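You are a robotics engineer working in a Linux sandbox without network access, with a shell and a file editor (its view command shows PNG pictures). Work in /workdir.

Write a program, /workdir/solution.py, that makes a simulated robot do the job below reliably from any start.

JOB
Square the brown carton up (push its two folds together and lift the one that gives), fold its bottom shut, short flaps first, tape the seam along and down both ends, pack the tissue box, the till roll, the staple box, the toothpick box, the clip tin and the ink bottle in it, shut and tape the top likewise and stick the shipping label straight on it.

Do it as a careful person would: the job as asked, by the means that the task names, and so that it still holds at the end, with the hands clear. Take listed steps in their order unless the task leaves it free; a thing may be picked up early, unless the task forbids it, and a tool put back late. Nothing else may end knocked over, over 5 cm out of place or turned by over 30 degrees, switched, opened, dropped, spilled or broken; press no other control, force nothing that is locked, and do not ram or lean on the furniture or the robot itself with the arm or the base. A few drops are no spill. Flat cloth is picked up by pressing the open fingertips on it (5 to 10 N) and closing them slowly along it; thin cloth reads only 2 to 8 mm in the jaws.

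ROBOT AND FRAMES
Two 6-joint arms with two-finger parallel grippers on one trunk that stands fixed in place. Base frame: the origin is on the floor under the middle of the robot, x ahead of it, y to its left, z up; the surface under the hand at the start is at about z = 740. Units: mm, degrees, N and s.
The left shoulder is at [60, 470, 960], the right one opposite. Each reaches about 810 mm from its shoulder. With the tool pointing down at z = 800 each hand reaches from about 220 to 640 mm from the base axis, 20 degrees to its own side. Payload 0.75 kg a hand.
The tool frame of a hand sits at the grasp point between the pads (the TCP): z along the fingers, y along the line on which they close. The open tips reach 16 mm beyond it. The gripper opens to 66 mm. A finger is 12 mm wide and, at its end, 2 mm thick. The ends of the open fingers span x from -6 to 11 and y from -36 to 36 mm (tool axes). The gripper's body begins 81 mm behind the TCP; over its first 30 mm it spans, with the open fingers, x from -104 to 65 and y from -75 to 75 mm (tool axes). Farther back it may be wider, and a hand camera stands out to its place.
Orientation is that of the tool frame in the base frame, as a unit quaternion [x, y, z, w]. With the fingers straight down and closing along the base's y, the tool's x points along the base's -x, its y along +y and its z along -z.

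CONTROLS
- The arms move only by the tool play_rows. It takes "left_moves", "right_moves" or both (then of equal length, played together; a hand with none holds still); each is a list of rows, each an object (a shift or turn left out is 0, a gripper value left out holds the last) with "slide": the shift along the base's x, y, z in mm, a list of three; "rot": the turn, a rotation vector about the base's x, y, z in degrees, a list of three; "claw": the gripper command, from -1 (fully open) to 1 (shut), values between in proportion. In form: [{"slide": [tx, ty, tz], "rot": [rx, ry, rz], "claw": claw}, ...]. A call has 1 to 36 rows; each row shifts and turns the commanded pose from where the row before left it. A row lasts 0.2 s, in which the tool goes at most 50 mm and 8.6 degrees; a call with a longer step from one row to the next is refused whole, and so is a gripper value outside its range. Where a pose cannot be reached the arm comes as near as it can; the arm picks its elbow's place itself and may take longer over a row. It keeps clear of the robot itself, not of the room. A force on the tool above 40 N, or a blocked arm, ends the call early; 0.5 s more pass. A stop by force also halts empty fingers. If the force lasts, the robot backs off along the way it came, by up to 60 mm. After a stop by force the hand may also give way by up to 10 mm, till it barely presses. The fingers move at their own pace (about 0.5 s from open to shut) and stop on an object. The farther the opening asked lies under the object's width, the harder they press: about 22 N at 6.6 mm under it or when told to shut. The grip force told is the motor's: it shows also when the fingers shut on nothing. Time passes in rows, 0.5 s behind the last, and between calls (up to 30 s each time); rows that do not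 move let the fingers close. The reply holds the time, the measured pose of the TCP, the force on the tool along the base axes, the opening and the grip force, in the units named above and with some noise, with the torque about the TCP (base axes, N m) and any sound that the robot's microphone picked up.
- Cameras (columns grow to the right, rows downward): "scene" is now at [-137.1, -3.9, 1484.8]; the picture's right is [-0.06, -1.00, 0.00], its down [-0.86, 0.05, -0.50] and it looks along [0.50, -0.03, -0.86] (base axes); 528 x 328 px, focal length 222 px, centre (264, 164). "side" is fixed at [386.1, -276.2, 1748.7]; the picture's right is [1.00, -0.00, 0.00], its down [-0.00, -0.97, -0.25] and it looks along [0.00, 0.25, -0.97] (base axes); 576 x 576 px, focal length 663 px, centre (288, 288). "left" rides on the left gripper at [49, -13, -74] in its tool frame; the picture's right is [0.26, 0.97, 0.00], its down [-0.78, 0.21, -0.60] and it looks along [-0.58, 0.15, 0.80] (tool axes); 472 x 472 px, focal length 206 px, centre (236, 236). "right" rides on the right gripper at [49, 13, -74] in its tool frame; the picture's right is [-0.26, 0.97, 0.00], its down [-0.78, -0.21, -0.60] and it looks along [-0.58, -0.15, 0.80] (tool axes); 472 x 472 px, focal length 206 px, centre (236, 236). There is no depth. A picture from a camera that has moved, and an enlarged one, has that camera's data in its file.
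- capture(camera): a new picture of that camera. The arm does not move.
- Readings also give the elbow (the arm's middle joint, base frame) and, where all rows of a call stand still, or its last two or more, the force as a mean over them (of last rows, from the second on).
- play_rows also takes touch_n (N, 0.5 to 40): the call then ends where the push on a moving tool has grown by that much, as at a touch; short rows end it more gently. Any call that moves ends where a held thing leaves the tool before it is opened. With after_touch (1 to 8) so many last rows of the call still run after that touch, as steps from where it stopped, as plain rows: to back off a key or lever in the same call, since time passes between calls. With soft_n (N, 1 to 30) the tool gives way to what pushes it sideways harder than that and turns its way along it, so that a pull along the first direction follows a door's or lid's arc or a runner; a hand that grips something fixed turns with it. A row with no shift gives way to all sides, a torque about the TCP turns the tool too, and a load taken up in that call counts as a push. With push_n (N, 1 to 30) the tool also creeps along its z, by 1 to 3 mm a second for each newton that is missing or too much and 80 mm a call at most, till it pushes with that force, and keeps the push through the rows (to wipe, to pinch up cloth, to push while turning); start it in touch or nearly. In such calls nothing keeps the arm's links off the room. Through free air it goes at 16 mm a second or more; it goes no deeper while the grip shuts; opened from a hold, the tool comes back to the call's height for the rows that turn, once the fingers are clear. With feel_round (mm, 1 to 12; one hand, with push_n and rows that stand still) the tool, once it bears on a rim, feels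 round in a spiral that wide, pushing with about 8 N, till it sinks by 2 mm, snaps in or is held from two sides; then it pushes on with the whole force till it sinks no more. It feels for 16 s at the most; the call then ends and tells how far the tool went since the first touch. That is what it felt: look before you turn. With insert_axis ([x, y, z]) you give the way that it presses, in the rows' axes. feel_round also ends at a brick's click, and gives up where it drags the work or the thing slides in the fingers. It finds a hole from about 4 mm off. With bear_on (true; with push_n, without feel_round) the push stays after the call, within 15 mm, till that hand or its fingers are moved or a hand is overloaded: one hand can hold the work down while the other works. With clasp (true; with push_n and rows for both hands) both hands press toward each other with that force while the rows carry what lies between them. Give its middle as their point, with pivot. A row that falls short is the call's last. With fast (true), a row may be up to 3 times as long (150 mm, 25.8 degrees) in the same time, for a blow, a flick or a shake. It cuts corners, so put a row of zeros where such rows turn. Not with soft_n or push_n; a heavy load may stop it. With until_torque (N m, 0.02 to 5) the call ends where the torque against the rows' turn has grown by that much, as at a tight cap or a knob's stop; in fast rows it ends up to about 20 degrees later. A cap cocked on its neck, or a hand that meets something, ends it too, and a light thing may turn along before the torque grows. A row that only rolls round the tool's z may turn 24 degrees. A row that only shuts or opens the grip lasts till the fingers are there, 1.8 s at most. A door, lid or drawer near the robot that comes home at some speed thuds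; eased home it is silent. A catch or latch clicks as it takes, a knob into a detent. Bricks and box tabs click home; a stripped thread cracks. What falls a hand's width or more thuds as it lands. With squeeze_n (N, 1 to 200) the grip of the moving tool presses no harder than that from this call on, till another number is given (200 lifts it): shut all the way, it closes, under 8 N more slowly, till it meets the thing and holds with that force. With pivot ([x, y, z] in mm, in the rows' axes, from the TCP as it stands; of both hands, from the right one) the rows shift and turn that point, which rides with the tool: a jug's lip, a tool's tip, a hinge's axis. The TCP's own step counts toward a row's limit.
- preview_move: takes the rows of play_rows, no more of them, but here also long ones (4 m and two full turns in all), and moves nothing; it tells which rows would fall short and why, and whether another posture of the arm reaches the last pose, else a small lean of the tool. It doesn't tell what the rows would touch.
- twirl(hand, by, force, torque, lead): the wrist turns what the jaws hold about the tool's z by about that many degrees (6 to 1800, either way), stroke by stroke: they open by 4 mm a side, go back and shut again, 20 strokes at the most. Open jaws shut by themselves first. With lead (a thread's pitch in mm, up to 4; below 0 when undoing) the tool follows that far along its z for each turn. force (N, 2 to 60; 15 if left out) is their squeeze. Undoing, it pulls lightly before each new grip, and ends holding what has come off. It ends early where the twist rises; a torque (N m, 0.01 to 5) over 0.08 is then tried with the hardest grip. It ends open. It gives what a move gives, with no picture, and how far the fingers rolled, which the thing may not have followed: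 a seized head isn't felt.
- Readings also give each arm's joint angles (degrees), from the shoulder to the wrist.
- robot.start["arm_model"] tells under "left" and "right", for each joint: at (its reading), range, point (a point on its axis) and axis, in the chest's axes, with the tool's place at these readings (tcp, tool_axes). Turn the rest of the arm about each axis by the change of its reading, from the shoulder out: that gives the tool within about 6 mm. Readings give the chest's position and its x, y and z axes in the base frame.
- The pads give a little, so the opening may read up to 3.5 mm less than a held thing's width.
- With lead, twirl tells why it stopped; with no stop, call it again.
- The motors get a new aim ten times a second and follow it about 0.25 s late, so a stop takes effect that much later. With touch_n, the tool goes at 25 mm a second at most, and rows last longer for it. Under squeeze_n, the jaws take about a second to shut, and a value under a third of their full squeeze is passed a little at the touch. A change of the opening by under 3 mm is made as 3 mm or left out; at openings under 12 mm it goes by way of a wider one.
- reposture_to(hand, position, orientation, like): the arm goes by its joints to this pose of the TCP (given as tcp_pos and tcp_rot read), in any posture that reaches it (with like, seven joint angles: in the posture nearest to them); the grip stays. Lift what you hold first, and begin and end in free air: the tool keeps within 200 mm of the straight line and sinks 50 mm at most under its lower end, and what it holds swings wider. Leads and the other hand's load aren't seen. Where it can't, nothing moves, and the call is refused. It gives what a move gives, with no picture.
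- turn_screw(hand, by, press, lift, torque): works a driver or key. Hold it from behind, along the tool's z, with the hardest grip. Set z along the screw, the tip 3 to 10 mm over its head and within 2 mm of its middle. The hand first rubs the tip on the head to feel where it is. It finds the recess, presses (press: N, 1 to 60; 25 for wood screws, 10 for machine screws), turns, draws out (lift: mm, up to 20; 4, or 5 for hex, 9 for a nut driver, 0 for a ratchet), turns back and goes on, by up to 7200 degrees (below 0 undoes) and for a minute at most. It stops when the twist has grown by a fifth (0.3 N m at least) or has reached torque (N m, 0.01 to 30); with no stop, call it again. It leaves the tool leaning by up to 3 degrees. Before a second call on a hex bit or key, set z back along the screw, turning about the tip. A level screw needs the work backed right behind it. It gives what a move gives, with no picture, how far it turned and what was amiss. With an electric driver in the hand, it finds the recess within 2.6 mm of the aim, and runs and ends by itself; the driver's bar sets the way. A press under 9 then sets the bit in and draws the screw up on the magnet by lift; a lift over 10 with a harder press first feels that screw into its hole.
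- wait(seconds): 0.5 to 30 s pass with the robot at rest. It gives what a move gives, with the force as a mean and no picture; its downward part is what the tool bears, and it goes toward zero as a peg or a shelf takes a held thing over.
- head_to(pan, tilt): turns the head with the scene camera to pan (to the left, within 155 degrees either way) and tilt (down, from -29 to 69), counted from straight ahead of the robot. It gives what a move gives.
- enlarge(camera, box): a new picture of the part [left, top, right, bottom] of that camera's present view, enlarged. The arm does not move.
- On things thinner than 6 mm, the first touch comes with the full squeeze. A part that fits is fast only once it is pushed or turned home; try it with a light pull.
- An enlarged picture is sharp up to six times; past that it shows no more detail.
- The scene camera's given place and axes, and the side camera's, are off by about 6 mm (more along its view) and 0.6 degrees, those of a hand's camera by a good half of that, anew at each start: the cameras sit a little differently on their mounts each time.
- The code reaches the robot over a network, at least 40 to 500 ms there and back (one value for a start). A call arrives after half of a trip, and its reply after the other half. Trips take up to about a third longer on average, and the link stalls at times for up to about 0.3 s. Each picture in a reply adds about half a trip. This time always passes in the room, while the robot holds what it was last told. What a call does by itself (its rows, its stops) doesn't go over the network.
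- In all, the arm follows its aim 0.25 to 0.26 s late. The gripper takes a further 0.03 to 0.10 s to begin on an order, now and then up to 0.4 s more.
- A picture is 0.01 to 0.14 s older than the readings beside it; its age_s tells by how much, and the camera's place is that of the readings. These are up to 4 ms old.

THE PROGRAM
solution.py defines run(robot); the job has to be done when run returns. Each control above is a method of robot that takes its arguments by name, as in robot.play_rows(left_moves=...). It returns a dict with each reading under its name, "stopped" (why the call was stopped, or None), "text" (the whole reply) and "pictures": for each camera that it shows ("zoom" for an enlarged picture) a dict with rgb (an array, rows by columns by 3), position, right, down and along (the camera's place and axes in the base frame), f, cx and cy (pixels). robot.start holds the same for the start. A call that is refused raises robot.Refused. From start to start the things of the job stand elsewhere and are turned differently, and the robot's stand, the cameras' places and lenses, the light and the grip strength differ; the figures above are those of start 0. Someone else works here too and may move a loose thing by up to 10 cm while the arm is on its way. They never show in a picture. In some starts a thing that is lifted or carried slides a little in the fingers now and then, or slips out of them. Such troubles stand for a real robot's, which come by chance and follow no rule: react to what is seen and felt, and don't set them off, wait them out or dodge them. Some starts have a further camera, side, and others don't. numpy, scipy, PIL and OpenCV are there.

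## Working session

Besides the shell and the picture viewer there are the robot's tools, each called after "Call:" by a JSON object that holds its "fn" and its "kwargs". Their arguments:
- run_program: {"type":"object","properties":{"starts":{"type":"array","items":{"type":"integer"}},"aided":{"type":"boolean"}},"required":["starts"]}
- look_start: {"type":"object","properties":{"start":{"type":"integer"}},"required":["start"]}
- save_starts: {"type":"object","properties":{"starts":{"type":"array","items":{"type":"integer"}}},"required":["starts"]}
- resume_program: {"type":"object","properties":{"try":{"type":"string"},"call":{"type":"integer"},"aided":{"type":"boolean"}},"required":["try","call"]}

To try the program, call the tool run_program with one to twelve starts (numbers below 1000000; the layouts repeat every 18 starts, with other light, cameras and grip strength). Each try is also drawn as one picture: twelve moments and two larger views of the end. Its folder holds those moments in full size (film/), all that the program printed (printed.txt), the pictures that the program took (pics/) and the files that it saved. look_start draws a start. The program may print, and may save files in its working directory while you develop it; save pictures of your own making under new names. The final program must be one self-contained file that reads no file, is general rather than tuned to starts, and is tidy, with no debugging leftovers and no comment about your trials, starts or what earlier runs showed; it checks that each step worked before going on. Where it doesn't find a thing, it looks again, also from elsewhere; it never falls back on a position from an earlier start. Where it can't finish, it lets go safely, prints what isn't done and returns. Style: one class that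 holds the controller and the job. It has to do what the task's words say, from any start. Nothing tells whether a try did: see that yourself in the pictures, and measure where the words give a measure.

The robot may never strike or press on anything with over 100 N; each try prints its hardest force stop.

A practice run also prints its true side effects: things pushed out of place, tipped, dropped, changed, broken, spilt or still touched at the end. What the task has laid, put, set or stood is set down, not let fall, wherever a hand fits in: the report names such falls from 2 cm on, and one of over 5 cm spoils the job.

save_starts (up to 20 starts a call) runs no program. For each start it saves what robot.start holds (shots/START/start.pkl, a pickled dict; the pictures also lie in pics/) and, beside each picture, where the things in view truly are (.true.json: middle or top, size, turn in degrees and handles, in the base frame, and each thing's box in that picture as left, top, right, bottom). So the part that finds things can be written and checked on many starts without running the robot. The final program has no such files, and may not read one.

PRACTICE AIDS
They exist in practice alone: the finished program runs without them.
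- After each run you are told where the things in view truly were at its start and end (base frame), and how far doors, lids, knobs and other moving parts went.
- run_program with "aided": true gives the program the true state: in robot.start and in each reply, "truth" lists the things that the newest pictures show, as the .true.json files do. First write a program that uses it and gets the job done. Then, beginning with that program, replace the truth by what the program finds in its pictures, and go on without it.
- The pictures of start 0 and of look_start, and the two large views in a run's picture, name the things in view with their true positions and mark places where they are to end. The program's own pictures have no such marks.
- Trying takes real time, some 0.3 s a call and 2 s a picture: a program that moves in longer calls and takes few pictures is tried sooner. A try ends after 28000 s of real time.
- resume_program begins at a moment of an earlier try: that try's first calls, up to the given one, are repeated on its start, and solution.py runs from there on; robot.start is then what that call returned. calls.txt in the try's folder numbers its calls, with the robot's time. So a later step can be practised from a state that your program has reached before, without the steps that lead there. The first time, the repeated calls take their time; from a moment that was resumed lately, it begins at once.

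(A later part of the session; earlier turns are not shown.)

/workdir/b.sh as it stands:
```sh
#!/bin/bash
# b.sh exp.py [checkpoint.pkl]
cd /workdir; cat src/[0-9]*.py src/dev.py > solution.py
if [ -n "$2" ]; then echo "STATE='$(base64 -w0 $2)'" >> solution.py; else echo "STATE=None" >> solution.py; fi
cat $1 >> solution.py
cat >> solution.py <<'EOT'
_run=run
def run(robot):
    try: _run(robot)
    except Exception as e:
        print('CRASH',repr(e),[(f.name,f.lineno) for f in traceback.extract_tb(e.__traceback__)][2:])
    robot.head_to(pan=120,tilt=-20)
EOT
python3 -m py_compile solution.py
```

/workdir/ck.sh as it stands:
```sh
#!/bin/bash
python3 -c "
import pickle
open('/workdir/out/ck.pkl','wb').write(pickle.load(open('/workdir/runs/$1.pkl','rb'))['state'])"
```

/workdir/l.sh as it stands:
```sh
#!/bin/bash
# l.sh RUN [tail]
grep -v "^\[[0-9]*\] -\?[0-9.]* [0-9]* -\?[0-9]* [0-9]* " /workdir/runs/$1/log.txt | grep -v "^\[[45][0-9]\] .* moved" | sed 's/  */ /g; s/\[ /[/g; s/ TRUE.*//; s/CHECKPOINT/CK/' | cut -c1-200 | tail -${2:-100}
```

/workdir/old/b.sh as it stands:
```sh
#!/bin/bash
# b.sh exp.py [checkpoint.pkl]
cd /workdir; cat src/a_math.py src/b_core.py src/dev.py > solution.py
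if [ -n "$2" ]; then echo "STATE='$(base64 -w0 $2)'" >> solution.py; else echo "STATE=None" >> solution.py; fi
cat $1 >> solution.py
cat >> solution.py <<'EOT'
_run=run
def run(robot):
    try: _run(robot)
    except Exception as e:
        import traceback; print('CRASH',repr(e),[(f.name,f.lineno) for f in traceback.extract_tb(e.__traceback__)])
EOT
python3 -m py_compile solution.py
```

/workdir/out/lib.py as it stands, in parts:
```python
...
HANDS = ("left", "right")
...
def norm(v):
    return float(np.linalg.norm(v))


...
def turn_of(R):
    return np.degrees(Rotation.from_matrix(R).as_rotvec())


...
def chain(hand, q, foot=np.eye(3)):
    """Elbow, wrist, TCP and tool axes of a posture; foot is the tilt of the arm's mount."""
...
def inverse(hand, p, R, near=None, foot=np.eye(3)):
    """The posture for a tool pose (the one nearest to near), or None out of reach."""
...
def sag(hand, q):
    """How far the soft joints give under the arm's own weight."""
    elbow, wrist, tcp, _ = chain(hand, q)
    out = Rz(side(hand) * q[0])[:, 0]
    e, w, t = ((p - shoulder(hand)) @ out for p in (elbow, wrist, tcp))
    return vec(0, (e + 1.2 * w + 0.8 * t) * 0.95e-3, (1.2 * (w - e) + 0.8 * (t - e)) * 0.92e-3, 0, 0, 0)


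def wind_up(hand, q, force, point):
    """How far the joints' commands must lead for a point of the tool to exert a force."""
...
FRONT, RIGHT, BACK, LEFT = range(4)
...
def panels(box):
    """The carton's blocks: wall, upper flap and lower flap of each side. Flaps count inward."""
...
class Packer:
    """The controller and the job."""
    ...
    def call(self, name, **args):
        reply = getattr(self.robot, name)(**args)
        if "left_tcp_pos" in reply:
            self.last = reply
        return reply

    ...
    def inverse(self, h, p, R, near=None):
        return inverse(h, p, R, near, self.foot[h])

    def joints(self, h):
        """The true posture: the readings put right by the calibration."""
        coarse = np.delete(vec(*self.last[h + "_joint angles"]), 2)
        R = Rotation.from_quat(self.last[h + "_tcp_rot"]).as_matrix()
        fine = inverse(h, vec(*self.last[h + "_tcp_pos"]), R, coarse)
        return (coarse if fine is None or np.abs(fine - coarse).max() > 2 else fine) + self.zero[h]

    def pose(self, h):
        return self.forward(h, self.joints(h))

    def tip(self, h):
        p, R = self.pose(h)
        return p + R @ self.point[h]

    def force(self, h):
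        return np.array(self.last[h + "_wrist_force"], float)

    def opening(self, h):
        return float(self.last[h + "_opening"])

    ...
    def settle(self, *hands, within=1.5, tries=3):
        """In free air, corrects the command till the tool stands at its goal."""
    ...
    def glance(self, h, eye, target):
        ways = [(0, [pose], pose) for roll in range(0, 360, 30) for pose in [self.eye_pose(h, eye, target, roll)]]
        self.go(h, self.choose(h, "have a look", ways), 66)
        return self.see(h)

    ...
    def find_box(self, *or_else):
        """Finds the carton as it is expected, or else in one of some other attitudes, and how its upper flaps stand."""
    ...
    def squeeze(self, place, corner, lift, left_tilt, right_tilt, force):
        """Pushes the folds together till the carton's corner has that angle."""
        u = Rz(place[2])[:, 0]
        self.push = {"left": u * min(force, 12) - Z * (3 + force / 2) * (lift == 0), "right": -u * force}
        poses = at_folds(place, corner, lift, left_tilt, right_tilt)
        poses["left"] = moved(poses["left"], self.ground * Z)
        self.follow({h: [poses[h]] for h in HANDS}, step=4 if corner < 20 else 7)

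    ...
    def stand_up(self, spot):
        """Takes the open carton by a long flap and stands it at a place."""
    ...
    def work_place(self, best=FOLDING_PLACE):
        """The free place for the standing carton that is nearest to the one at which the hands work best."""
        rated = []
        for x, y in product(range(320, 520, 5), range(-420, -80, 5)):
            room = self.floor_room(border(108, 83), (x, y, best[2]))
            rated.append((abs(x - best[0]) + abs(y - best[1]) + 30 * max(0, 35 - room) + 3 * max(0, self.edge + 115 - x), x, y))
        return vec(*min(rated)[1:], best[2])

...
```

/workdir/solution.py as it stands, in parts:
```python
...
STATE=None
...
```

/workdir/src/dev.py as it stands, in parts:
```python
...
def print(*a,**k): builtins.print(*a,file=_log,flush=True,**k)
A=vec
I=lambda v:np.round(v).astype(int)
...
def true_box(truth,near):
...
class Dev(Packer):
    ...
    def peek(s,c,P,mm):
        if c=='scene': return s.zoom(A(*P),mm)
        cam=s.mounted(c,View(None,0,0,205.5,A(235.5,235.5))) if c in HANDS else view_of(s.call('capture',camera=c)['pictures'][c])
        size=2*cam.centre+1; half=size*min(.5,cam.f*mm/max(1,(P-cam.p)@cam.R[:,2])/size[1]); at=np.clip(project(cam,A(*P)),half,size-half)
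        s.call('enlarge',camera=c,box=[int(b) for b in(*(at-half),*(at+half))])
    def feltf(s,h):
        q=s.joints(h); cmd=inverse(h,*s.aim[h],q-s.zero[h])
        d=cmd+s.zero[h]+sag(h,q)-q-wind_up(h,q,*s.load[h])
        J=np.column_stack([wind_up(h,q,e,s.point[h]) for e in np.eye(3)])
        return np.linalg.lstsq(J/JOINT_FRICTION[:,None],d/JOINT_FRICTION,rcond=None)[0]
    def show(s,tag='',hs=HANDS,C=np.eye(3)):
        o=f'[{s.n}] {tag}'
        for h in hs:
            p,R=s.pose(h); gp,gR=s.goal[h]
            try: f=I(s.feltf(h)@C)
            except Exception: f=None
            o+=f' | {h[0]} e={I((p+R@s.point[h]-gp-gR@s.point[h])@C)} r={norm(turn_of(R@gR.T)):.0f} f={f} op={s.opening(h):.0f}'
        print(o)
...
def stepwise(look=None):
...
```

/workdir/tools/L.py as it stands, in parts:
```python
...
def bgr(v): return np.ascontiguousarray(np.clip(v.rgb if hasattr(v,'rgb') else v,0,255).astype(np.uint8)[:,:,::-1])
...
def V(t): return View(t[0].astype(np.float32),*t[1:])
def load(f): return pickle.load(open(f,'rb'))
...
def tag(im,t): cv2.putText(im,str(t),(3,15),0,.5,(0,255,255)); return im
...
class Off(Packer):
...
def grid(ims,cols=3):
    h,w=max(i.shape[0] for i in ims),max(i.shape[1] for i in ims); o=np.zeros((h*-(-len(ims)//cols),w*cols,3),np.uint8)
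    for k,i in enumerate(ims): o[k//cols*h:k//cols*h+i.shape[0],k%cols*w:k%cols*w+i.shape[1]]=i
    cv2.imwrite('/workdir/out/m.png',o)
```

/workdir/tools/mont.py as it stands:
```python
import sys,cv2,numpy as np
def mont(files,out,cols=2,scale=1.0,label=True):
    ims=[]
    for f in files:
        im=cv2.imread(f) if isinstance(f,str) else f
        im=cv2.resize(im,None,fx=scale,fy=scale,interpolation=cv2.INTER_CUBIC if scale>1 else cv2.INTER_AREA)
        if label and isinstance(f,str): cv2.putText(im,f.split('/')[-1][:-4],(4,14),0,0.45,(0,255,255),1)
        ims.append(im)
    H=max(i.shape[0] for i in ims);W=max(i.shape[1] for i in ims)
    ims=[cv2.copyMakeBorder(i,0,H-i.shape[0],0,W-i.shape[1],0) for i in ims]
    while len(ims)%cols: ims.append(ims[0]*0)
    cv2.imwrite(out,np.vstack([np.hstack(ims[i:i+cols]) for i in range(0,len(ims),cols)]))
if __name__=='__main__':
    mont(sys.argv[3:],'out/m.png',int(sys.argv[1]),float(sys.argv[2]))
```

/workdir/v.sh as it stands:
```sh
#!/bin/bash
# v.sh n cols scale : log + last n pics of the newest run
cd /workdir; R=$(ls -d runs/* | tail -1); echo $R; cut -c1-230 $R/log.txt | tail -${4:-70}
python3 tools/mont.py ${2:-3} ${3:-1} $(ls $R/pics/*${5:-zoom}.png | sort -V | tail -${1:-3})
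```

```bash
cd /workdir && for s in 50 53 54 48; do echo == $s; grep -E "^\[[0-9]+\] (120.5|132) " runs/110_start$s/log.txt | awk -F'[][]' '$2>500' | sed 's/  */ /g; s/\[ /[/g; s/ q=0.[0-9x]*//; s/120.5 //' | awk 'NR<=7 || NR%3==0' | cut -c1-140; done; grep -B3 -A2 STOP runs/110_start47/log.txt | head -7 | cut -c1-150
```

```text
== 50
[776] 132 0 -12 80 0 0 at [142 21 -1] lean 80 a=-33 pin [-20 -1 -4] wag [0 -1] st [-2 -15 -15] 
[778] 0 -12 80 -2.475 0 at [120 20 2] lean 82 a=-33 pin [-19 -1 -4] wag [0 0] st [0 -15 -15] 
[780] 0 -12 80 -4.5 0 at [114 16 7] lean 82 a=-34 pin [-20 -2 -4] wag [-1 0] st [0 -15 -15] 
[782] 0 -12 80 -5.85 0 at [110 17 11] lean 83 a=-33 pin [-19 -1 -3] wag [0 0] st [0 -15 -15] 
[784] 0 -12 80 -7.2 0 at [98 11 15] lean 85 a=-35 pin [-26 -1 -5] wag [-1 -1] st [0 -15 -15] 
[786] 5 -12 80 -7.2 0 at [103 14 16] lean 84 a=-34 pin [-20 -3 -2] wag [0 0] st [0 -15 -15] 
[788] -5 -12 80 -7.2 0 at [103 10 16] lean 85 a=-33 pin [-21 -3 -2] wag [0 -1] st [0 -15 -15] 
[792] 0 -22 80 -7.2 0 at [96 12 16] lean 85 a=-31 pin [-21 -2 -2] wag [1 -5] st [0 -15 -15] 
[798] -5 -22 80 -7.2 0 at [94 9 17] lean 85 a=-31 pin [-21 -2 -3] wag [1 -7] st [0 -15 -15] 
[804] 0 -32 80 -7.2 0 at [94 14 13] lean 88 a=-32 pin [-21 -3 -1] wag [-4 -8] st [0 -15 -15] 
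[810] 0 -41 80 -7.2 0 at [93 11 15] lean 86 a=-34 pin [-22 -3 -2] wag [-6 -11] st [0 -15 -15] 
[816] 5 -41 80 -7.2 0 at [92 14 15] lean 89 a=-37 pin [-24 -3 -1] wag [-11 -17] st [0 -15 -15] 
[822] 0 -41 52 -3 0 at [85 95 17] lean 47 a=-19 pin [-23 -1 -5] wag [5 -18] st [0 -15 -15] 
== 53
[719] 132 0 -12 80 0 0 at [143 21 -4] lean 81 a=-22 pin [-18 2 0] wag [-1 0] st [-9 -15 -15] 
[721] 0 -12 80 -2.475 0 at [118 17 3] lean 82 a=-22 pin [-19 1 0] wag [-1 0] st [0 -15 -15] 
[723] 0 -12 80 -4.5 0 at [123 15 0] lean 82 a=-22 pin [-18 0 1] wag [-1 1] st [0 -15 -15] 
[725] 0 -12 80 -5.85 0 at [121 10 4] lean 83 a=-22 pin [-19 0 1] wag [0 0] st [0 -15 -15] 
[727] 0 -12 80 -7.2 0 at [122 11 2] lean 83 a=-22 pin [-18 0 1] wag [-1 1] st [0 -15 -15] 
[729] 5 -12 80 -7.2 0 at [117 15 4] lean 83 a=-22 pin [-19 -2 2] wag [0 1] st [0 -15 -15] 
[731] -5 -12 80 -7.2 0 at [117 7 4] lean 83 a=-22 pin [-18 -1 2] wag [0 1] st [0 -15 -15] 
[735] 0 -32 80 -7.2 0 at [119 11 -18] lean 83 a=-23 pin [-20 -2 2] wag [-1 0] st [0 -15 -15] 
[741] 0 -41 52 -3 0 at [111 20 -24] lean 56 a=-23 pin [-20 -1 1] wag [-1 2] st [0 -15 -15] 
== 54
[700] 132 0 -12 80 0 0 at [132 -1 -14] lean 80 a=-25 pin [-17 -2 -2] wag [0 0] st [-6 -4 2] 
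[702] 0 -12 80 -2.475 0 at [116 -6 -11] lean 81 a=-25 pin [-18 -3 -2] wag [0 0] st [0 -2 3] 
[704] 0 -12 80 -4.5 0 at [117 -4 -10] lean 81 a=-25 pin [-18 -4 -1] wag [0 1] st [0 1 2] 
[706] 0 -12 80 -5.85 0 at [116 -4 -8] lean 81 a=-25 pin [-19 -4 -1] wag [0 2] st [0 2 1] 
[708] 0 -12 80 -7.2 0 at [117 -2 -15] lean 79 a=-25 pin [-18 -5 -1] wag [-1 4] st [0 4 -1] rip
[710] 0 -22 80 -7.2 0 at [116 1 -24] lean 81 a=-25 pin [-18 -4 -1] wag [-1 4] st [0 4 -1] 
[712] 0 -32 80 -7.2 0 at [116 2 -33] lean 80 a=-25 pin [-18 -3 -2] wag [-1 4] st [0 3 -1] 
[716] 0 -41 65 -3 0 at [123 9 -50] lean 63 a=-23 pin [-14 -4 -2] wag [-2 7] st [0 2 -2] 
[722] 0 -41 38 -3 0 at [124 6 -40] lean 40 a=-24 pin [-15 0 -4] wag [-2 6] st [0 -10 -4] snap
== 48
[748] 132 0 -12 80 0 0 at [132 1 -10] lean 80 a=-24 pin [-20 0 1] wag [-1 0] st [2 -5 -4] 
[750] 0 -12 80 -2.475 0 at [117 -3 -10] lean 82 a=-24 pin [-21 0 2] wag [0 0] st [0 -4 -4] rip
[752] 0 -12 80 -4.5 0 at [119 -3 -15] lean 79 a=-24 pin [-20 -2 2] wag [-1 3] st [0 -3 -5] 
[754] 0 -22 80 -4.5 0 at [116 -1 -20] lean 81 a=-24 pin [-22 -3 3] wag [-1 3] st [0 -3 -5] rip
[756] 0 -32 80 -4.5 0 at [116 1 -31] lean 80 a=-24 pin [-22 -3 4] wag [-1 3] st [0 -3 -6] 
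[758] 0 -41 80 -4.5 0 at [117 1 -45] lean 80 a=-23 pin [-21 -3 4] wag [-1 4] st [0 -2 -6] rip
[760] 0 -41 65 -3 0 at [115 2 -43] lean 66 a=-23 pin [-21 -2 3] wag [-1 4] st [0 -3 -6] 
[764] 0 -41 45 -3 0 at [114 5 -41] lean 46 a=-23 pin [-19 1 1] wag [-1 4] st [0 -8 -6] 
[286] 120.5 0 -41 45 -3 0 at [120   0 -51] lean 45 a=-54 pin [-17  -1  -4] wag [3 9] q=0.65 TRUE [120  -1 -51] st [  0  -6 -13] 
[288] 120.5 0 -41 38 -3 0 at [121   2 -47] lean 39 a=-55 pin [-18   1  -5] wag [ 5 11] q=0.67 TRUE [118  -2 -45] st [  0  -7 -12] snap
[292] grasp at [ 373 -162  -47] lean -1 a=-22 pin [-18   1  -2] wag [-2  0] q=0.63 TRUE [ 371 -165  -44]
   [298] STOP stopped in row 1 (right hand): the force on the tool passed its limit at 40 N (the readings are from after the
[301] tape gun [ 451 -551   -1] q=0.59 moved 9 err [4 0 0] z 748 tilt 0
[304] box U [ 378 -190  -82   88   82   88   89   89] q=0.60x17 off [ 1  5  3 -3] err [ 6 -3  0  0 -8 -2 -1 -1] dz -1
--
```

```bash
cd /workdir && python3 - <<'E'
exec(open('/workdir/tools/L.py').read())
for s,ns in((50,(770,772,774,776,778,780)),(53,(713,715,717,719,721,741)),(54,(700,704,708)),(48,(748,752))):
  for n in ns:
    b=Off(f'runs/110_start{s}/v_{n:04d}_held.pkl'); q=b.joints('right'); cmd=inverse('right',*b.aim['right'],q-b.zero['right'])
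    print(s,n,'read',q-b.zero['right'],'cmd-read',cmd-(q-b.zero['right']),'F',b.force('right'),b.pose('right')[0].round())
  print(b.zero['right'])
E
sed -n '776,777p' runs/110_start50/calls.txt | cut -c1-400
```

```text
50 770 read [ -0.8 -23.3 111.6  35.4  59.  -11.5] cmd-read [-1.   0.6 -3.2 -0.4  4.4  0. ] F [2.1 1.5 0.8] [ 398. -379. 1125.]
50 772 read [-37.7   0.6 116.3  68.4  83.1 -50.4] cmd-read [-0.7  0.2 -3.6 -1.3  2.7  1.1] F [-6.3  5.9 -5.3] [ 417. -517. 1046.]
50 774 read [-46.9  25.2 112.5  72.5  93.  -61.9] cmd-read [-0.5 -0.3 -3.3 -1.3  2.5  1.2] F [-7.1  6.8 -1.5] [ 419. -581.  954.]
50 776 read [-47.2  34.2 111.4  74.   94.  -65.5] cmd-read [-0.4 -0.6 -2.7 -1.6  2.1  1. ] F [-4.9  6.1  0.8] [ 421. -583.  911.]
50 778 read [-45.   33.9 114.8  75.6  93.4 -66.4] cmd-read [ 0.  -1.7 -2.1 -2.2  2.   1.2] F [ 5.4 -6.9 -9.9] [ 419. -561.  907.]
50 780 read [-44.6  33.9 114.8  75.7  94.4 -66.8] cmd-read [-0.  -0.6 -2.3 -2.4  2.2  1.4] F [-1.   0.4  0.1] [ 419. -557.  910.]
[-0.4 -0.1  0.3 -0.7  2.3 -1.7]
53 713 read [ -4.  -17.7 103.1  32.4  73.6 -11.6] cmd-read [-0.2  1.7 -3.7  0.4  4.   1.2] F [ 0.5  2.2 -0.1] [ 396. -393. 1127.]
53 715 read [-39.5   4.9 108.5  60.   91.5 -48.9] cmd-read [ 0.4  0.9 -4.1 -0.5  3.   2.3] F [-6.   6.1 -5. ] [ 409. -535. 1042.]
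53 717 read [-47.9  28.  105.4  64.9 100.  -61.4] cmd-read [ 0.4  0.3 -3.6 -0.6  3.1  2.3] F [-6.4  6.8 -2.3] [ 408. -591.  953.]
53 719 read [-48.   36.9 105.   66.5 101.  -65.8] cmd-read [ 0.4  0.1 -3.3 -0.7  2.7  2. ] F [-5.8  5.9 -0.3] [ 408. -590.  909.]
53 721 read [-46.1  36.3 108.6  67.8 100.4 -67.1] cmd-read [ 1.  -1.4 -2.2 -0.8  2.3  2.4] F [ 3.5 -5.3 -9.9] [ 406. -568.  908.]
53 741 read [-36.4   6.1 118.8  62.6  82.7 -56.9] cmd-read [ 1.4 -0.6 -2.7 -1.3  2.6  3.7] F [ 5.7 -8.6 -5.8] [ 405. -507.  989.]
[ 0.1 -0.4  0.6 -0.7  0.9  0.9]
54 700 read [-46.4  34.  106.7  61.8  97.8 -63.3] cmd-read [ 0.1 -0.8 -0.2  1.6  1.1  0.7] F [-4.7  5.8 -0.6] [ 403. -581.  907.]
54 704 read [-45.1  34.1 108.6  63.1  97.9 -62.3] cmd-read [ 1.2 -1.3  0.2  1.7  1.   1.5] F [-3.5  0.7 -3.8] [ 404. -567.  906.]
54 708 read [-44.2  35.6 107.2  63.8  98.7 -61.4] cmd-read [ 1.8 -1.   0.4  1.5  0.7  1.5] F [-4.8 -1.4  0. ] [ 409. -565.  904.]
[-0.5  0.   0.2  0.5  0.9  3.2]
48 748 read [-41.4  39.   95.6  61.2 105.  -58.7] cmd-read [-0.5 -0.7 -1.   1.1  1.2  0.1] F [-6.3  6.2 -0.3] [ 441. -584.  911.]
48 752 read [-40.6  38.3  98.9  62.3 104.1 -58.7] cmd-read [ 1.5 -2.2  0.4  1.1  1.   1.2] F [  6.7 -12.4 -10.6] [ 437. -571.  908.]
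[-1.5 -0.1  0.4  2.9 -2.8  3.4]
776 1439.4 s enlarge
777 1441.3 s play_rows
```

```bash
cd /workdir && cat > tools/drift.py <<'E'
exec(open('/workdir/tools/L.py').read())
for r in sys.argv[1:]:
  for h in HANDS:
    last=np.zeros(6)
    for f in sorted(glob.glob(f'runs/{r}/v_*.pkl')):
        b=Off(f); q=b.joints(h); cmd=inverse(h,*b.aim[h],q-b.zero[h]); d=cmd-(q-b.zero[h])+sag(h,q)-wind_up(h,q,*b.load[h])
        p,R=chain(h,q-b.zero[h]-sag(h,q)+wind_up(h,q,*b.load[h]))[2:]; e=np.r_[b.aim[h][0]-p,4*turn_of(b.aim[h][1]@R.T)]
        if not b.push[h].any() and norm(e-last)>13: print(r,h,f[-14:-4],e[:3].round(),(e[3:]/4),'trim',b.trim[h]); last=e
E
python3 tools/drift.py 110_start50 110_start53 | cut -c1-150 | grep right | head -60
```

```text
110_start50 right v_0080_box [ 2.  4. 12.] [ 1.1 -0.8  0.2] trim [0. 0. 0. 0. 0. 0.]
110_start50 right v_0083_box [ 2.  2. -1.] [0.6 0.6 0.6] trim [0. 0. 0. 0. 0. 0.]
110_start50 right v_0102_box [ 2.  2. 13.] [ 0.2 -0.8 -0. ] trim [-0.1 -0.3  0.3 -0.3  0.3  0.1]
110_start50 right v_0105_box [-4.  3. -6.] [0.3 1.3 0.4] trim [-0.1 -0.3  0.3 -0.3  0.3  0.1]
110_start50 right v_0163_box [ 1. -2. 12.] [ 1.  -0.8 -0.4] trim [-0.  -0.1 -0.2 -0.  -0.1 -0.4]
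110_start50 right v_0166_box [ 4. -3.  0.] [-0.1 -0.2  0.4] trim [-0.  -0.1 -0.2 -0.  -0.1 -0.4]
110_start50 right v_0181_box [-7.  2. -7.] [-0.2  1.4  0.1] trim [-0.1 -0.2 -0.1  0.1  0.4 -0.4]
110_start50 right v_0188_box [ 1. -3. 12.] [ 1.2 -0.7  0.4] trim [-0.1 -0.2 -0.1  0.1  0.4 -0.4]
110_start50 right _0216_seek [-5. -3. -3.] [0.1 0.8 0. ] trim [-0.3 -0.5 -0.1 -0.   0.2  0.1]
110_start50 right _0261_held [-2. -7. 11.] [ 0.8 -0.5  0.7] trim [ 0.1 -0.5  0.6  0.7 -0.1 -0.3]
110_start50 right _0265_held [-0.  2. -8.] [-1.5  0.4  0.4] trim [ 0.1 -0.5  0.6  0.7 -0.1 -0.3]
110_start50 right _0289_held [-1. -2.  8.] [-0.  -0.6  0.4] trim [ 0.1 -0.5  0.6  0.7 -0.1 -0.3]
110_start50 right v_0351_box [-5. -5.  3.] [-0.4  2.9  0.1] trim [-0.2 -3.3  1.3 -0.4 -1.9  1. ]
110_start50 right v_0355_box [-3.  0.  5.] [-2.1 -1.1 -2.5] trim [ 0.9 -0.2 -1.3  2.7  2.2 -2.3]
110_start50 right v_0361_box [-1. -2. 16.] [-2.4 -1.9  0.5] trim [ 0.9 -0.2 -1.3  2.7  2.2 -2.3]
110_start50 right v_0363_box [-6. -4.  3.] [-0.   3.1  0.2] trim [ 0.9 -0.2 -1.3  2.7  2.2 -2.3]
110_start50 right v_0373_box [-1. -2. 15.] [0.2 2.  1.2] trim [-0.5  1.5 -3.4  2.   4.4 -1.9]
110_start50 right 409_closer [-7. -4. -6.] [-3.4 -1.1  0.6] trim [-0.5  1.5 -3.4  2.   4.4 -1.9]
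110_start50 right v_0428_box [-5. -4.  3.] [-0.   2.9 -0.1] trim [ 0.8 -1.8  1.7 -2.3 -1.9  0.9]
110_start50 right 437_closer [  1.  -6. -11.] [-3.4  2.2 -0.2] trim [ 0.8 -1.8  1.7 -2.3 -1.9  0.9]
110_start50 right v_0456_box [-5. -2.  1.] [-0.1  3.2  0.3] trim [ 1.  -2.1  1.7 -2.  -2.1  1.2]
110_start50 right 485_closer [-5. -2. -5.] [-3.2 -1.1  0.2] trim [ 1.  -2.1  1.7 -2.  -2.1  1.2]
110_start50 right v_0503_box [-6. -2.  3.] [0.1 2.7 1.3] trim [-1.2 -0.8 -0.3  3.7  0.1 -4.5]
110_start50 right 530_closer [-5. -3. -7.] [-3.4 -1.   0.1] trim [-1.2 -0.8 -0.3  3.7  0.1 -4.5]
110_start50 right v_0550_box [-7. -2.  3.] [0.1 2.8 1.1] trim [-1.1 -0.7 -0.6  3.7  0.4 -4.6]
110_start50 right 577_closer [-6. -3. -6.] [-3.2 -1.1 -0. ] trim [-1.1 -0.7 -0.6  3.7  0.4 -4.6]
110_start50 right v_0596_box [-7. -2.  1.] [0.1 3.2 0.1] trim [ 0.7 -0.5 -1.8 -3.5  4.4  3.2]
110_start50 right 621_closer [-6. -3. -8.] [-3.5 -0.8  0.7] trim [ 0.7 -0.5 -1.8 -3.5  4.4  3.2]
110_start50 right v_0640_box [-5. -3.  1.] [-0.4  3.   0.2] trim [ 0.8 -2.4  3.1 -1.  -3.3 -0.3]
110_start50 right v_0649_box [-4.  1. 13.] [-0.6  1.7  1.6] trim [-0.5  0.6 -1.8  1.4  2.4 -1.5]
110_start50 right v_0658_box [-10.   1.  -7.] [-2.   3.8  1. ] trim [-0.1  1.1 -2.2  0.1  3.8 -0.7]
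110_start50 right v_0666_box [-0. -2. 12.] [-0.7  1.7  1. ] trim [-0.1  1.1 -2.2  0.1  3.8 -0.7]
110_start50 right v_0681_box [-6. -3.  2.] [-0.4  3.3  1.1] trim [-0.1  1.1 -2.2  0.1  3.8 -0.7]
110_start50 right v_0685_box [-3. -5.  6.] [3.  0.5 1.3] trim [-2.1 -0.7  0.4  3.7  1.3 -4.6]
110_start50 right _0697_seek [ 1. -0.  3.] [-0.2  3.   1.1] trim [-0.6  0.7 -1.9  0.5  3.9 -1.9]
110_start50 right _0704_held [-5. -5.  2.] [-2.7  1.6 -0.1] trim [-0.6  0.7 -1.9  0.5  3.9 -1.9]
110_start50 right _0719_held [-2. -7. 13.] [-0.9  1.3  1.4] trim [-1.1  0.8 -3.3  2.7  4.4 -3.8]
110_start50 right _0744_held [ -1.  -3. -10.] [-3.3  2.9  0.8] trim [-0.5  0.4 -2.   3.   3.2 -3.5]
110_start50 right _0768_held [-3. -2.  7.] [-1.5  2.   1. ] trim [-0.5  0.4 -2.   3.   3.2 -3.5]
110_start50 right _0770_held [-3. -6. -5.] [-2.5  2.8  2.1] trim [-0.5  0.4 -2.   3.   3.2 -3.5]
110_start50 right _0774_held [-3. -7.  1.] [-2.  -0.7  2.9] trim [-0.5  0.4 -2.   3.   3.2 -3.5]
110_start53 right v_0129_box [ 1. -1. 13.] [ 0.8 -0.5 -0.6] trim [-0.2 -0.4  0.1 -0.1  0.3  0.1]
110_start53 right v_0133_box [-0.  3.  2.] [0.2 0.2 0.5] trim [-0.  -0.2 -0.3  0.3  0.5 -0.1]
110_start53 right _0227_held [-2. -6. 12.] [ 0.9 -0.8  0.4] trim [-0.3 -0.7 -0.   0.6  0.2 -0.6]
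110_start53 right _0231_held [  2.   2. -10.] [-1.4  0.4  0.1] trim [-0.3 -0.7 -0.   0.6  0.2 -0.6]
110_start53 right _0255_held [ 2. -4.  5.] [ 0.1 -0.2 -0.3] trim [-0.3 -0.7 -0.   0.6  0.2 -0.6]
110_start53 right v_0312_box [ 2. -1.  5.] [-3.  -0.3  0.1] trim [ 0.2 -2.2  0.2 -0.7 -1.7  2.5]
110_start53 right v_0319_box [-2. -3.  1.] [ 0.6  2.7 -1.3] trim [ 0.2 -2.2  0.2 -0.7 -1.7  2.5]
110_start53 right v_0323_box [-1.  3.  4.] [-0.4 -0.4 -2.9] trim [ 0.8  0.2 -1.8  3.   1.7 -0.8]
110_start53 right v_0329_box [ 1. -2. 12.] [-2.3 -0.8 -1.1] trim [ 0.8  0.2 -1.8  3.   1.7 -0.8]
110_start53 right v_0331_box [-6. -2.  2.] [ 0.7  3.2 -1.2] trim [ 0.8  0.2 -1.8  3.   1.7 -0.8]
110_start53 right v_0342_box [ 1. -0. 13.] [ 0.9  2.2 -0.6] trim [-0.9  1.7 -3.2  2.4  3.7 -0.4]
110_start53 right v_0368_box [-5. -1.  1.] [ 1.1  3.  -0.6] trim [-0.9  1.7 -3.2  2.4  3.7 -0.4]
110_start53 right 406_closer [ 1. -4. -7.] [-1.   3.1 -0.8] trim [ 1.2 -1.7  0.7 -2.7 -1.2  3.9]
110_start53 right v_0436_box [-3. -2.  2.] [ 0.8  2.8 -1.6] trim [ 1.1 -1.1  0.1 -3.1 -0.7  3.6]
110_start53 right 471_closer [-5. -1. -5.] [-2.7 -1.3 -0.6] trim [ 1.1 -1.1  0.1 -3.1 -0.7  3.6]
110_start53 right v_0487_box [-2. -1.  2.] [ 0.9  2.9 -0.3] trim [-1.4 -0.8 -0.5  3.5 -0.6 -3. ]
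110_start53 right 494_closer [  3.  -5. -10.] [-3.2  2.2 -0.7] trim [-1.4 -0.8 -0.5  3.5 -0.6 -3. ]
110_start53 right v_0511_box [-3.  0.  2.] [ 1.   3.  -0.2] trim [-1.7 -1.3 -0.3  3.7 -0.6 -3.8]
110_start53 right 517_closer [ 0. -3. -8.] [-3.3  2.4 -0.7] trim [-1.7 -1.3 -0.3  3.7 -0.6 -3.8]
```

```bash
cd /workdir && ./l.sh 110_start41 8; echo; ./l.sh 110_start46 12; echo; ./l.sh 110_start52 22; python3 - <<'E'
exec(open('/workdir/tools/L.py').read())
ims=[]
f=sorted(glob.glob('/workdir/runs/110_start53/d_*_tape.pkl'))[-1]
d=load(f); v=V(d['view']); ims.append(tag(bgr(255*(v.rgb/140)**.9)[:328],'53'))
for r,k in((41,-1),(54,-1)):
    f=sorted(glob.glob(f'/workdir/runs/110_start{r}/pics/*zoom*.png'))[-4]; ims.append(tag(cv2.imread(f),f[-25:]))
for f in sorted(glob.glob(f'/workdir/runs/110_start46/v_*box.pkl'))[-6:]: ims.append(tag(bgr(V(load(f)['view'])),f[-14:]))
grid(ims,3)
E
```

```text
views 21 flat [487.1 -180.7 -90.4]
CK 60 square_up t=82
prise 0.5 True ground 2.6
[98] th=135 span=150 | l e=[0 -1 0] r=0 f=[1 -1 6] op=24 | r e=[1 0 0] r=0 f=[-1 -3 4] op=24
[109] box L [446 -235 -76 78 0 0 0 0] q=0.71x4 off [6 4 1 0] err [-3 0 0 0 0 0 0 0] dz -0
[114] grip right 3.1 33.1
CRASH RuntimeError('the carton is not to be seen') [('square_up', 1351), ('stand_at', 1337), ('stand_up', 1316), ('find_box', 2054), ('find_box', 1137)]

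[130] box U [382 -201 -72 87 0 0 1 24] q=0.56x17 off [2 -1 3 -3] err [4 -6 -1 0 0 0 0 2] dz -1
[134] box U [382 -201 -72 87 -1 -1 1 25] q=0.57x16 off [0 0 0 0] err [4 -6 -1 0 -1 -1 0 3] dz -1
[136] grip right 2.4 32.7
[140] box U [377 -200 -73 87 -1 25 2 23] q=0.57x16 off [-3 0 2 -3] err [7 -8 -1 0 -1 1 1 1] dz -1
[143] box U [377 -201 -73 87 -1 25 2 22] q=0.58x16 off [0 0 0 -3] err [7 -8 -1 1 -1 1 1 -1] dz -1
[148] box U [377 -201 -73 88 -2 109 0 102] q=0.61x19 off [0 0 0 1] err [6 -8 -1 0 -1 4 1 1] dz -1
[152] grip left 2.4 32.8
[155] box U [377 -197 -72 89 57 87 -4 84] q=0.52x34 off [0 4 0 1] err [1 -7 0 -1 -2 -1 -3 -4] dz -1
[159] box U [380 -200 -74 90 58 83 81 83] q=0.46x33 off [3 -3 -2 1] err [8 -6 -1 1 -5 -4 60 -5] dz -5
 [163] STOP stopped in row 4 (left hand): the held thing left the tool; the commanded pose is now the measured one
 [164] STOP stopped in row 18 (left hand): the held thing left the tool; the commanded pose is now the measured one
CRASH RuntimeError('the left arm was stopped on its way') [('shut', 1502), ('let_go', 1491), ('park', 950), ('go', 945)]

[125] th=135 span=149 | l e=[-1 -2 -5] r=1 f=[26 8 -10] op=24 | r e=[-1 0 3] r=0 f=[-2 -1 0] op=24
[136] box L [393 -264 -91 80 0 0 0 0] q=0.66x4 off [-2 6 0 2] err [0 2 1 0 0 0 0 0] dz -0
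[142] grip right 3.2 32.8
[146] box U [426 -213 -78 86 0 0 1 1] q=0.69x18 off [6 -13 -3 7] err [2 2 1 0 0 0 0 0] dz -1
CK 146 shut t=279
[151] box U [426 -213 -78 86 0 0 1 1] q=0.66x17 off [0 0 0 0] err [2 2 1 0 0 0 0 0] dz -1
[153] grip right 2.3 33.2
[157] box U [427 -197 -70 86 1 0 0 23] q=0.68x17 off [7 3 5 -4] err [0 2 1 0 1 0 -1 0] dz -1
[161] box U [427 -197 -70 86 0 0 1 23] q=0.65x17 off [0 0 0 0] err [0 2 1 0 1 0 -1 0] dz -1
[163] grip right 2.5 32.8
[167] box U [415 -198 -73 87 0 24 1 23] q=0.69x17 off [-5 2 2 -3] err [2 2 1 0 0 1 0 0] dz -1
[170] box U [414 -197 -73 87 0 24 1 23] q=0.68x17 off [0 0 0 -3] err [2 2 1 0 0 1 0 0] dz -1
[177] box U [413 -190 -72 88 -1 109 -2 95] q=0.69x18 off [-1 8 1 1] err [1 2 1 0 0 2 -1 0] dz -1
[182] grip left 2.5 33.3
[185] box U [409 -190 -72 89 60 87 87 88] q=0.68x17 off [-4 0 -1 2] err [1 1 1 0 0 -1 88 0] dz -2
[189] box U [418 -183 -71 89 59 88 44 87] q=0.54x32 off [9 7 1 0] err [0 2 1 -1 -2 0 45 -2] dz -1
[191] box U [418 -183 -71 89 61 88 44 88] q=0.54x32 off [0 0 0 0] err [0 2 1 0 -1 1 45 -1] dz -1
[193] box U [418 -183 -71 89 61 88 73 88] q=0.52x35 off [0 0 0 0] err [1 2 1 0 -1 0 74 -1] dz -1
[201] box U [458 -150 -82 89 32 84 -1 86] q=0.63x18 off [40 33 -10 0] err [0 2 1 0 3 1 -1 86] dz -1
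[207] grip left 2.5 32.9
[210] box U [456 -150 -82 88 56 88 -1 87] q=0.64x17 off [-3 0 0 0] err [-1 3 1 0 -3 1 -1 -2] dz -1
CRASH RuntimeError('the right arm does not reach [522. -133. 1041.]') [('shut', 1501), ('fold_far_flap', 1468), ('go', 942)]
```

View /workdir/out/m.png

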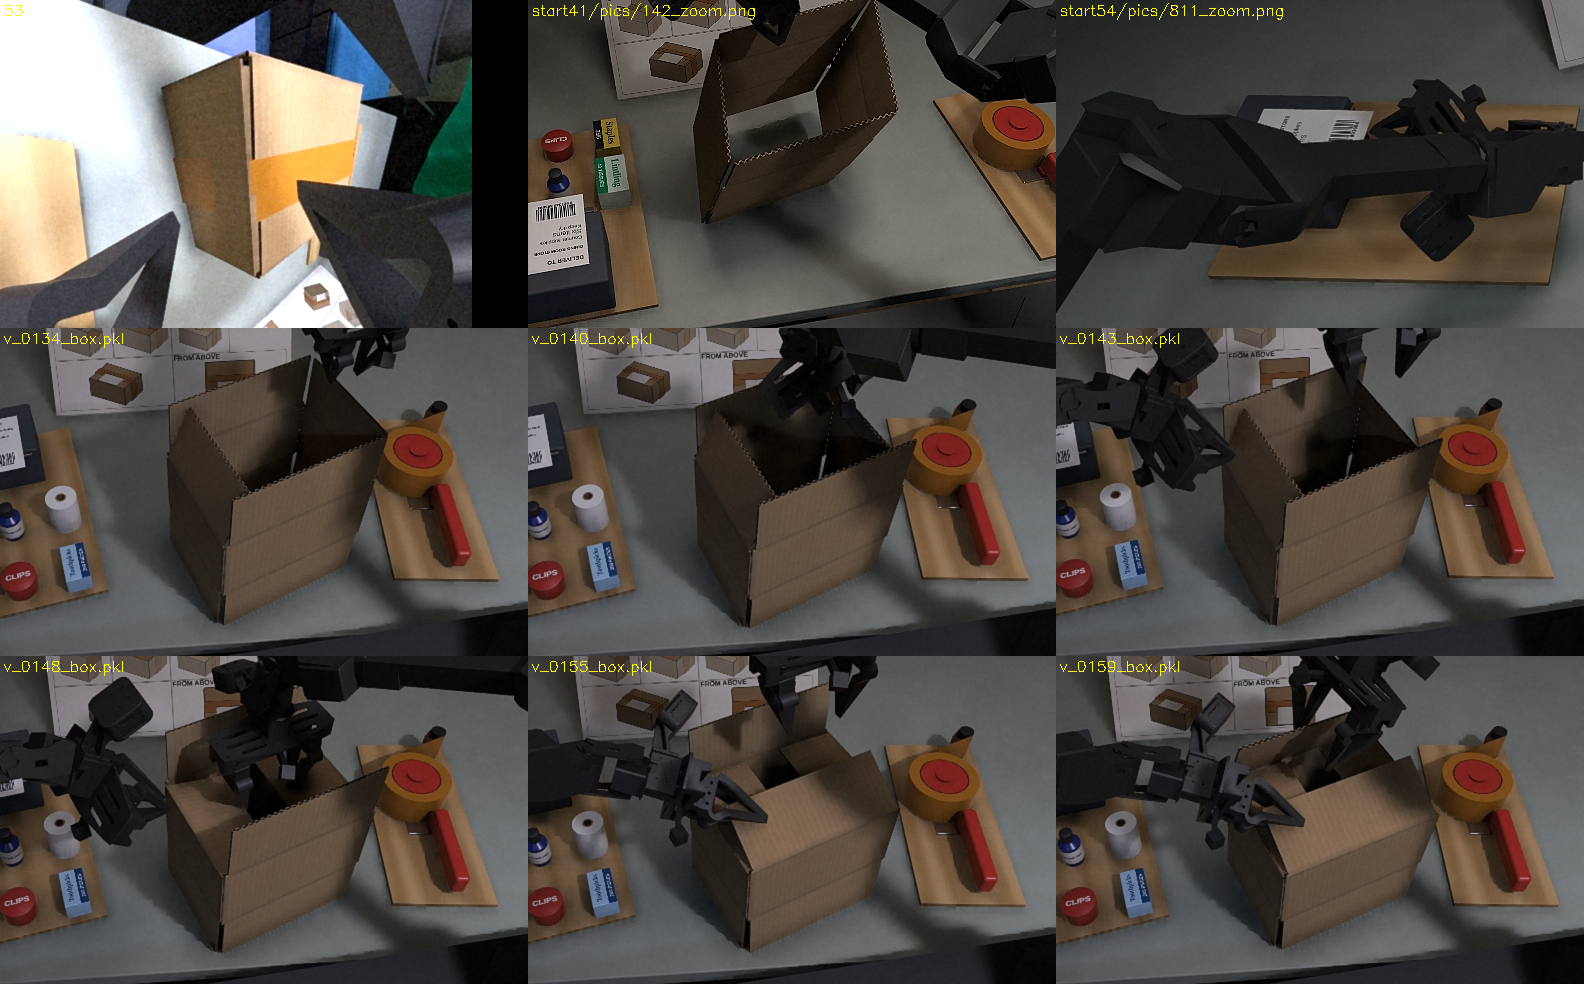

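```bash
cd /workdir && sed -n 112,120p runs/110_start41/calls.txt; ls runs/110_start41/v_01*; cat > e.py <<'E'
def run(robot):
    b=Dev(robot,STATE); b.show(); print(b.last['text'] if 'text' in b.last else ''); p=b.tip('right')
    b.call('capture',camera='right'); b.peek('scene',p,60)
    try: b.peek('side',p,60)
    except Exception as e: print(e)
    b.glance('left',p+A(-60,220,40),p); b.peek('left',p,50)
E
./ck.sh 110_start41/v_0124_box; ./b.sh e.py out/ck.pkl
```

```text
112 180.6 s enlarge
113 182.6 s play_rows
114 184.2 s play_rows
115 189.0 s play_rows
116 190.4 s play_rows
117 192.0 s play_rows
118 192.1 s enlarge
119 203.0 s enlarge
120 213.4 s enlarge
runs/110_start41/v_0109_box.pkl
runs/110_start41/v_0112_box.pkl
runs/110_start41/v_0124_box.pkl
```

Call:
{"fn": "resume_program", "kwargs": {"try": "110_start41", "call": 117, "aided": true}}

```text
start 41: the program ran to its end; ended at 199 s after 8 calls; force stops 0; side effects: tc carton back bottom is still touched; picture: runs/111_start41/film.png
truly, at the start (base frame, mm): tissue box middle [482.0, 43.0, 768.0], turned -178.0 degrees; brown carton inside top [445.0, -181.0, 823.0], turned -91.0 degrees; till roll middle [477.0, 199.0, 776.0], turned 92.0 degrees; staple box middle [579.0, 46.0, 761.0], turned -178.0 degrees; toothpick box middle [574.0, 202.0, 763.0], turned -178.0 degrees; clip tin middle [576.0, 124.0, 762.0], turned 92.0 degrees; ink bottle middle [479.0, 121.0, 779.0], turned 92.0 degrees; shipping label middle [365.0, 117.0, 823.0], turned 92.0 degrees; label feeder middle [339.0, 116.0, 785.0], turned 92.0 degrees; goods board middle [445.0, 119.0, 744.0], turned 92.0 degrees; brown carton left bottom flap middle [402.0, -156.0, 748.0], turned to 0.0 degrees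 (shut 90.0, open 0.0); brown carton front bottom flap middle [398.0, -181.0, 742.0], turned to 0.0 degrees (shut 90.0, open 0.0); brown carton left wall middle [489.0, -156.0, 748.0], turned to 2.0 degrees (shut 90.0, open 0.0); brown carton back bottom flap middle [396.0, -341.0, 751.0], turned to 0.0 degrees (shut 90.0, open 0.0); brown carton left top flap middle [577.0, -157.0, 748.0], turned to 0.0 degrees (shut 90.0, open 0.0); brown carton back wall middle [488.0, -341.0, 751.0], turned to 178.0 degrees (shut 90.0, open 0.0)
truly, at the end (base frame, mm): brown carton middle [372.0, -195.0, 862.0], turned -78.0 degrees; tissue box middle [482.0, 43.0, 768.0], turned -178.0 degrees; brown carton inside top [431.0, -183.0, 933.0], turned -78.0 degrees; till roll middle [477.0, 199.0, 776.0], turned 92.0 degrees; staple box middle [579.0, 46.0, 761.0], turned -178.0 degrees; toothpick box middle [574.0, 202.0, 763.0], turned -178.0 degrees; clip tin middle [576.0, 124.0, 762.0], turned 92.0 degrees; ink bottle middle [479.0, 121.0, 779.0], turned 92.0 degrees; shipping label middle [365.0, 117.0, 823.0], turned 92.0 degrees; brown carton back bottom flap middle [492.0, -213.0, 1004.0], turned to 1.6 degrees (shut 90.0, open 0.0); brown carton left bottom flap middle [395.0, -103.0, 972.0], turned to 0.4 degrees (shut 90.0, open 0.0); brown carton back wall middle [525.0, -206.0, 919.0], turned to 105.7 degrees (shut 90.0, open 0.0); brown carton front bottom flap middle [340.0, -203.0, 947.0], turned to -0.0 degrees (shut 90.0, open 0.0); brown carton right bottom flap middle [440.0, -312.0, 972.0], turned to -0.0 degrees (shut 90.0, open 0.0); brown carton left wall middle [426.0, -96.0, 891.0], turned to 74.3 degrees (shut 90.0, open 0.0); brown carton right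 wall middle [471.0, -305.0, 890.0], turned to 74.3 degrees (shut 90.0, open 0.0)
truly, parts that move: brown carton left bottom flap turns from 90 (shut) to 0 (open) degrees: 0 at the start, 0 to 0.4 on the way, 0.4 at the end; brown carton front bottom flap turns from 90 (shut) to 0 (open) degrees: 0 at the start, 0 to 0 on the way, -0 at the end; brown carton left wall turns from 90 (shut) to 0 (open) degrees: 2 at the start, 2 to 135 on the way, 74.3 at the end; brown carton back bottom flap turns from 90 (shut) to 0 (open) degrees: 0 at the start, -8.6 to 1.6 on the way, 1.6 at the end; brown carton left top flap turns from 90 (shut) to 0 (open) degrees: 0 at the start, -0.6 to 0 on the way, -0.6 at the end; brown carton back wall turns from 90 (shut) to 0 (open) degrees: 178 at the start, 45 to 178 on the way, 105.7 at the end; brown carton front top flap turns from 90 (shut) to 0 (open) degrees: 0 at the start, 0 to 10.5 on the way, 2.8 at the end; brown carton back top flap turns from 90 (shut) to 0 (open) degrees: 0 at the start, 0 to 0.1 on the way, 0.1 at the end
```

```bash
cd /workdir && ./v.sh 5 3 1 | cut -c1-200
```

```text
runs/111_start41
[117]  | l e=[-2 -1 -2] r=0 f=[1 1 1] op=24 | r e=[ 2 -2  0] r=1 f=[-4 -2  2] op=36
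clock: 192.0
left_tcp_pos: [323.4, 541.4, 1059.3]
left_tcp_rot: [-0.138, 0.99, 0.016, 0.008]
left_wrist_force: [5.8, 0.4, 1.8]
left_ft_torque: [-0.06, -0.01, -0.06]
left_opening: 24.1
left_gripper_force: 0.0
left_joint angles: [-13.9, -17.1, 0.0, 108.1, -1.7, 87.8, 2.0]
left_elbow: [29.9, 463.1, 1263.9]
right_tcp_pos: [457.1, -176.2, 1040.2]
right_tcp_rot: [0.785, -0.603, 0.114, 0.088]
right_wrist_force: [-13.1, -12.0, -6.5]
right_ft_torque: [0.16, -0.02, -0.04]
right_opening: 35.7
right_gripper_force: 0.1
right_joint angles: [42.4, 36.0, 0.0, 41.6, -15.6, 109.5, -66.9]
right_elbow: [226.0, -319.0, 1168.2]
right joints allow a turn about the tool's z of: [240.0, -100.0]
chest position: [0.2, 0.0, 960.1]
chest axes: [[1.0, 0.0, 0.0], [0.0, 1.0, 0.0], [0.0, 0.0, 1.0]]
head pan, tilt: [-10.0, 50.0]
```

View /workdir/out/m.png

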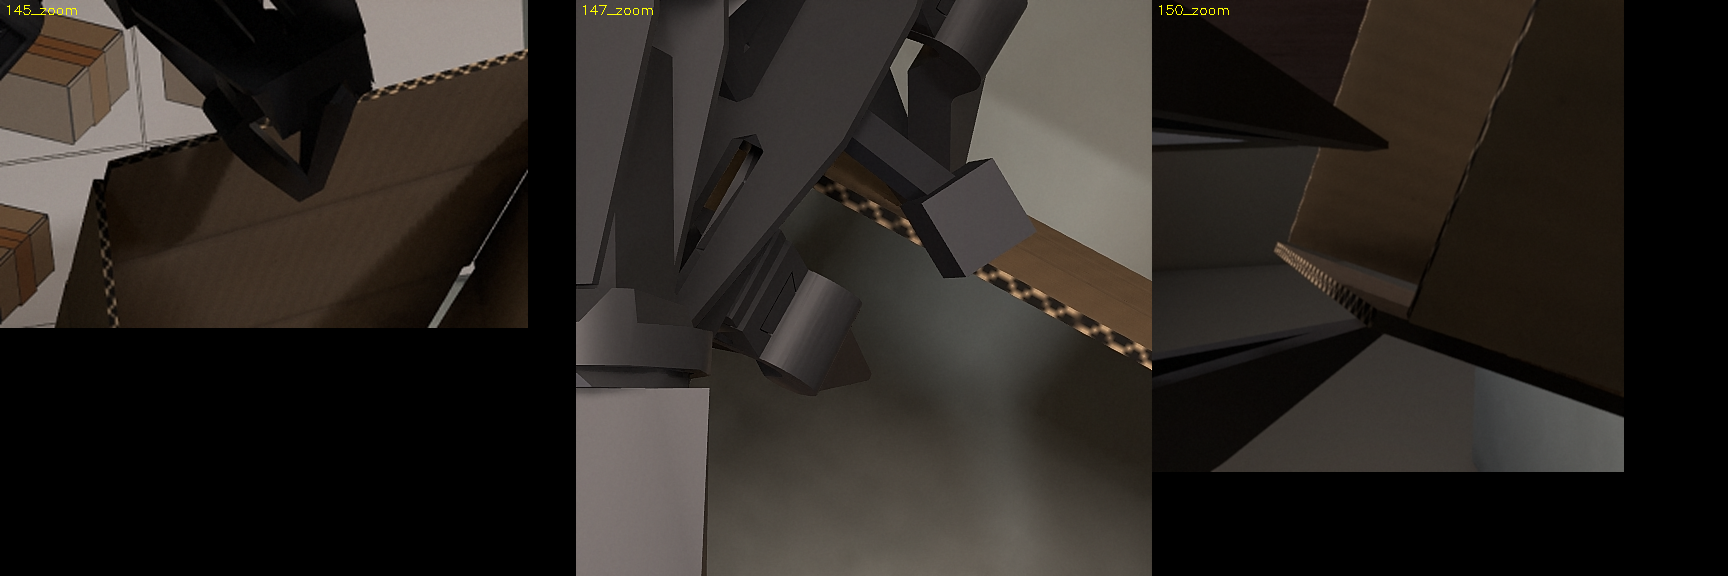

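```bash
cd /workdir
cat > e.py <<'E'
def look(s):
    s.call('capture',camera='scene'); T=true_box(s.reply['truth'],s.box); p,R=s.pose('right'); F,m,_=panels(T)[3*BACK+1]
    print(s.n,s.opening('right'),s.last['right_gripper_force'],'flap',I(T.upper[BACK]),'off %.1f'%((p+R[:,2]*12-m)@F[:,1]),'twist',I(np.degrees(F[:,1]@R))[::2],I(s.feltf('right')@R)); s.box=T
def grip(s,h,o,**k):
    if o: return Packer.grip(s,h,o,**k)
    for o,k in((0,{}),(36,{}),(1,{}),(36,{}),(0,dict(squeeze_n=14))):
        r=Packer.grip(s,h,o,**k); look(s)
    return r
def run(robot):
    b=Dev(robot,STATE); b.find_box(); Dev.grip=grip; Dev.go=Dev.settle=Dev.make_sure=lambda *a,**k:0; stepwise(look); b.stand_up(b.work_place())
E
./ck.sh 110_start41/v_0112_box; ./b.sh e.py out/ck.pkl
```

```text
(no output)
```

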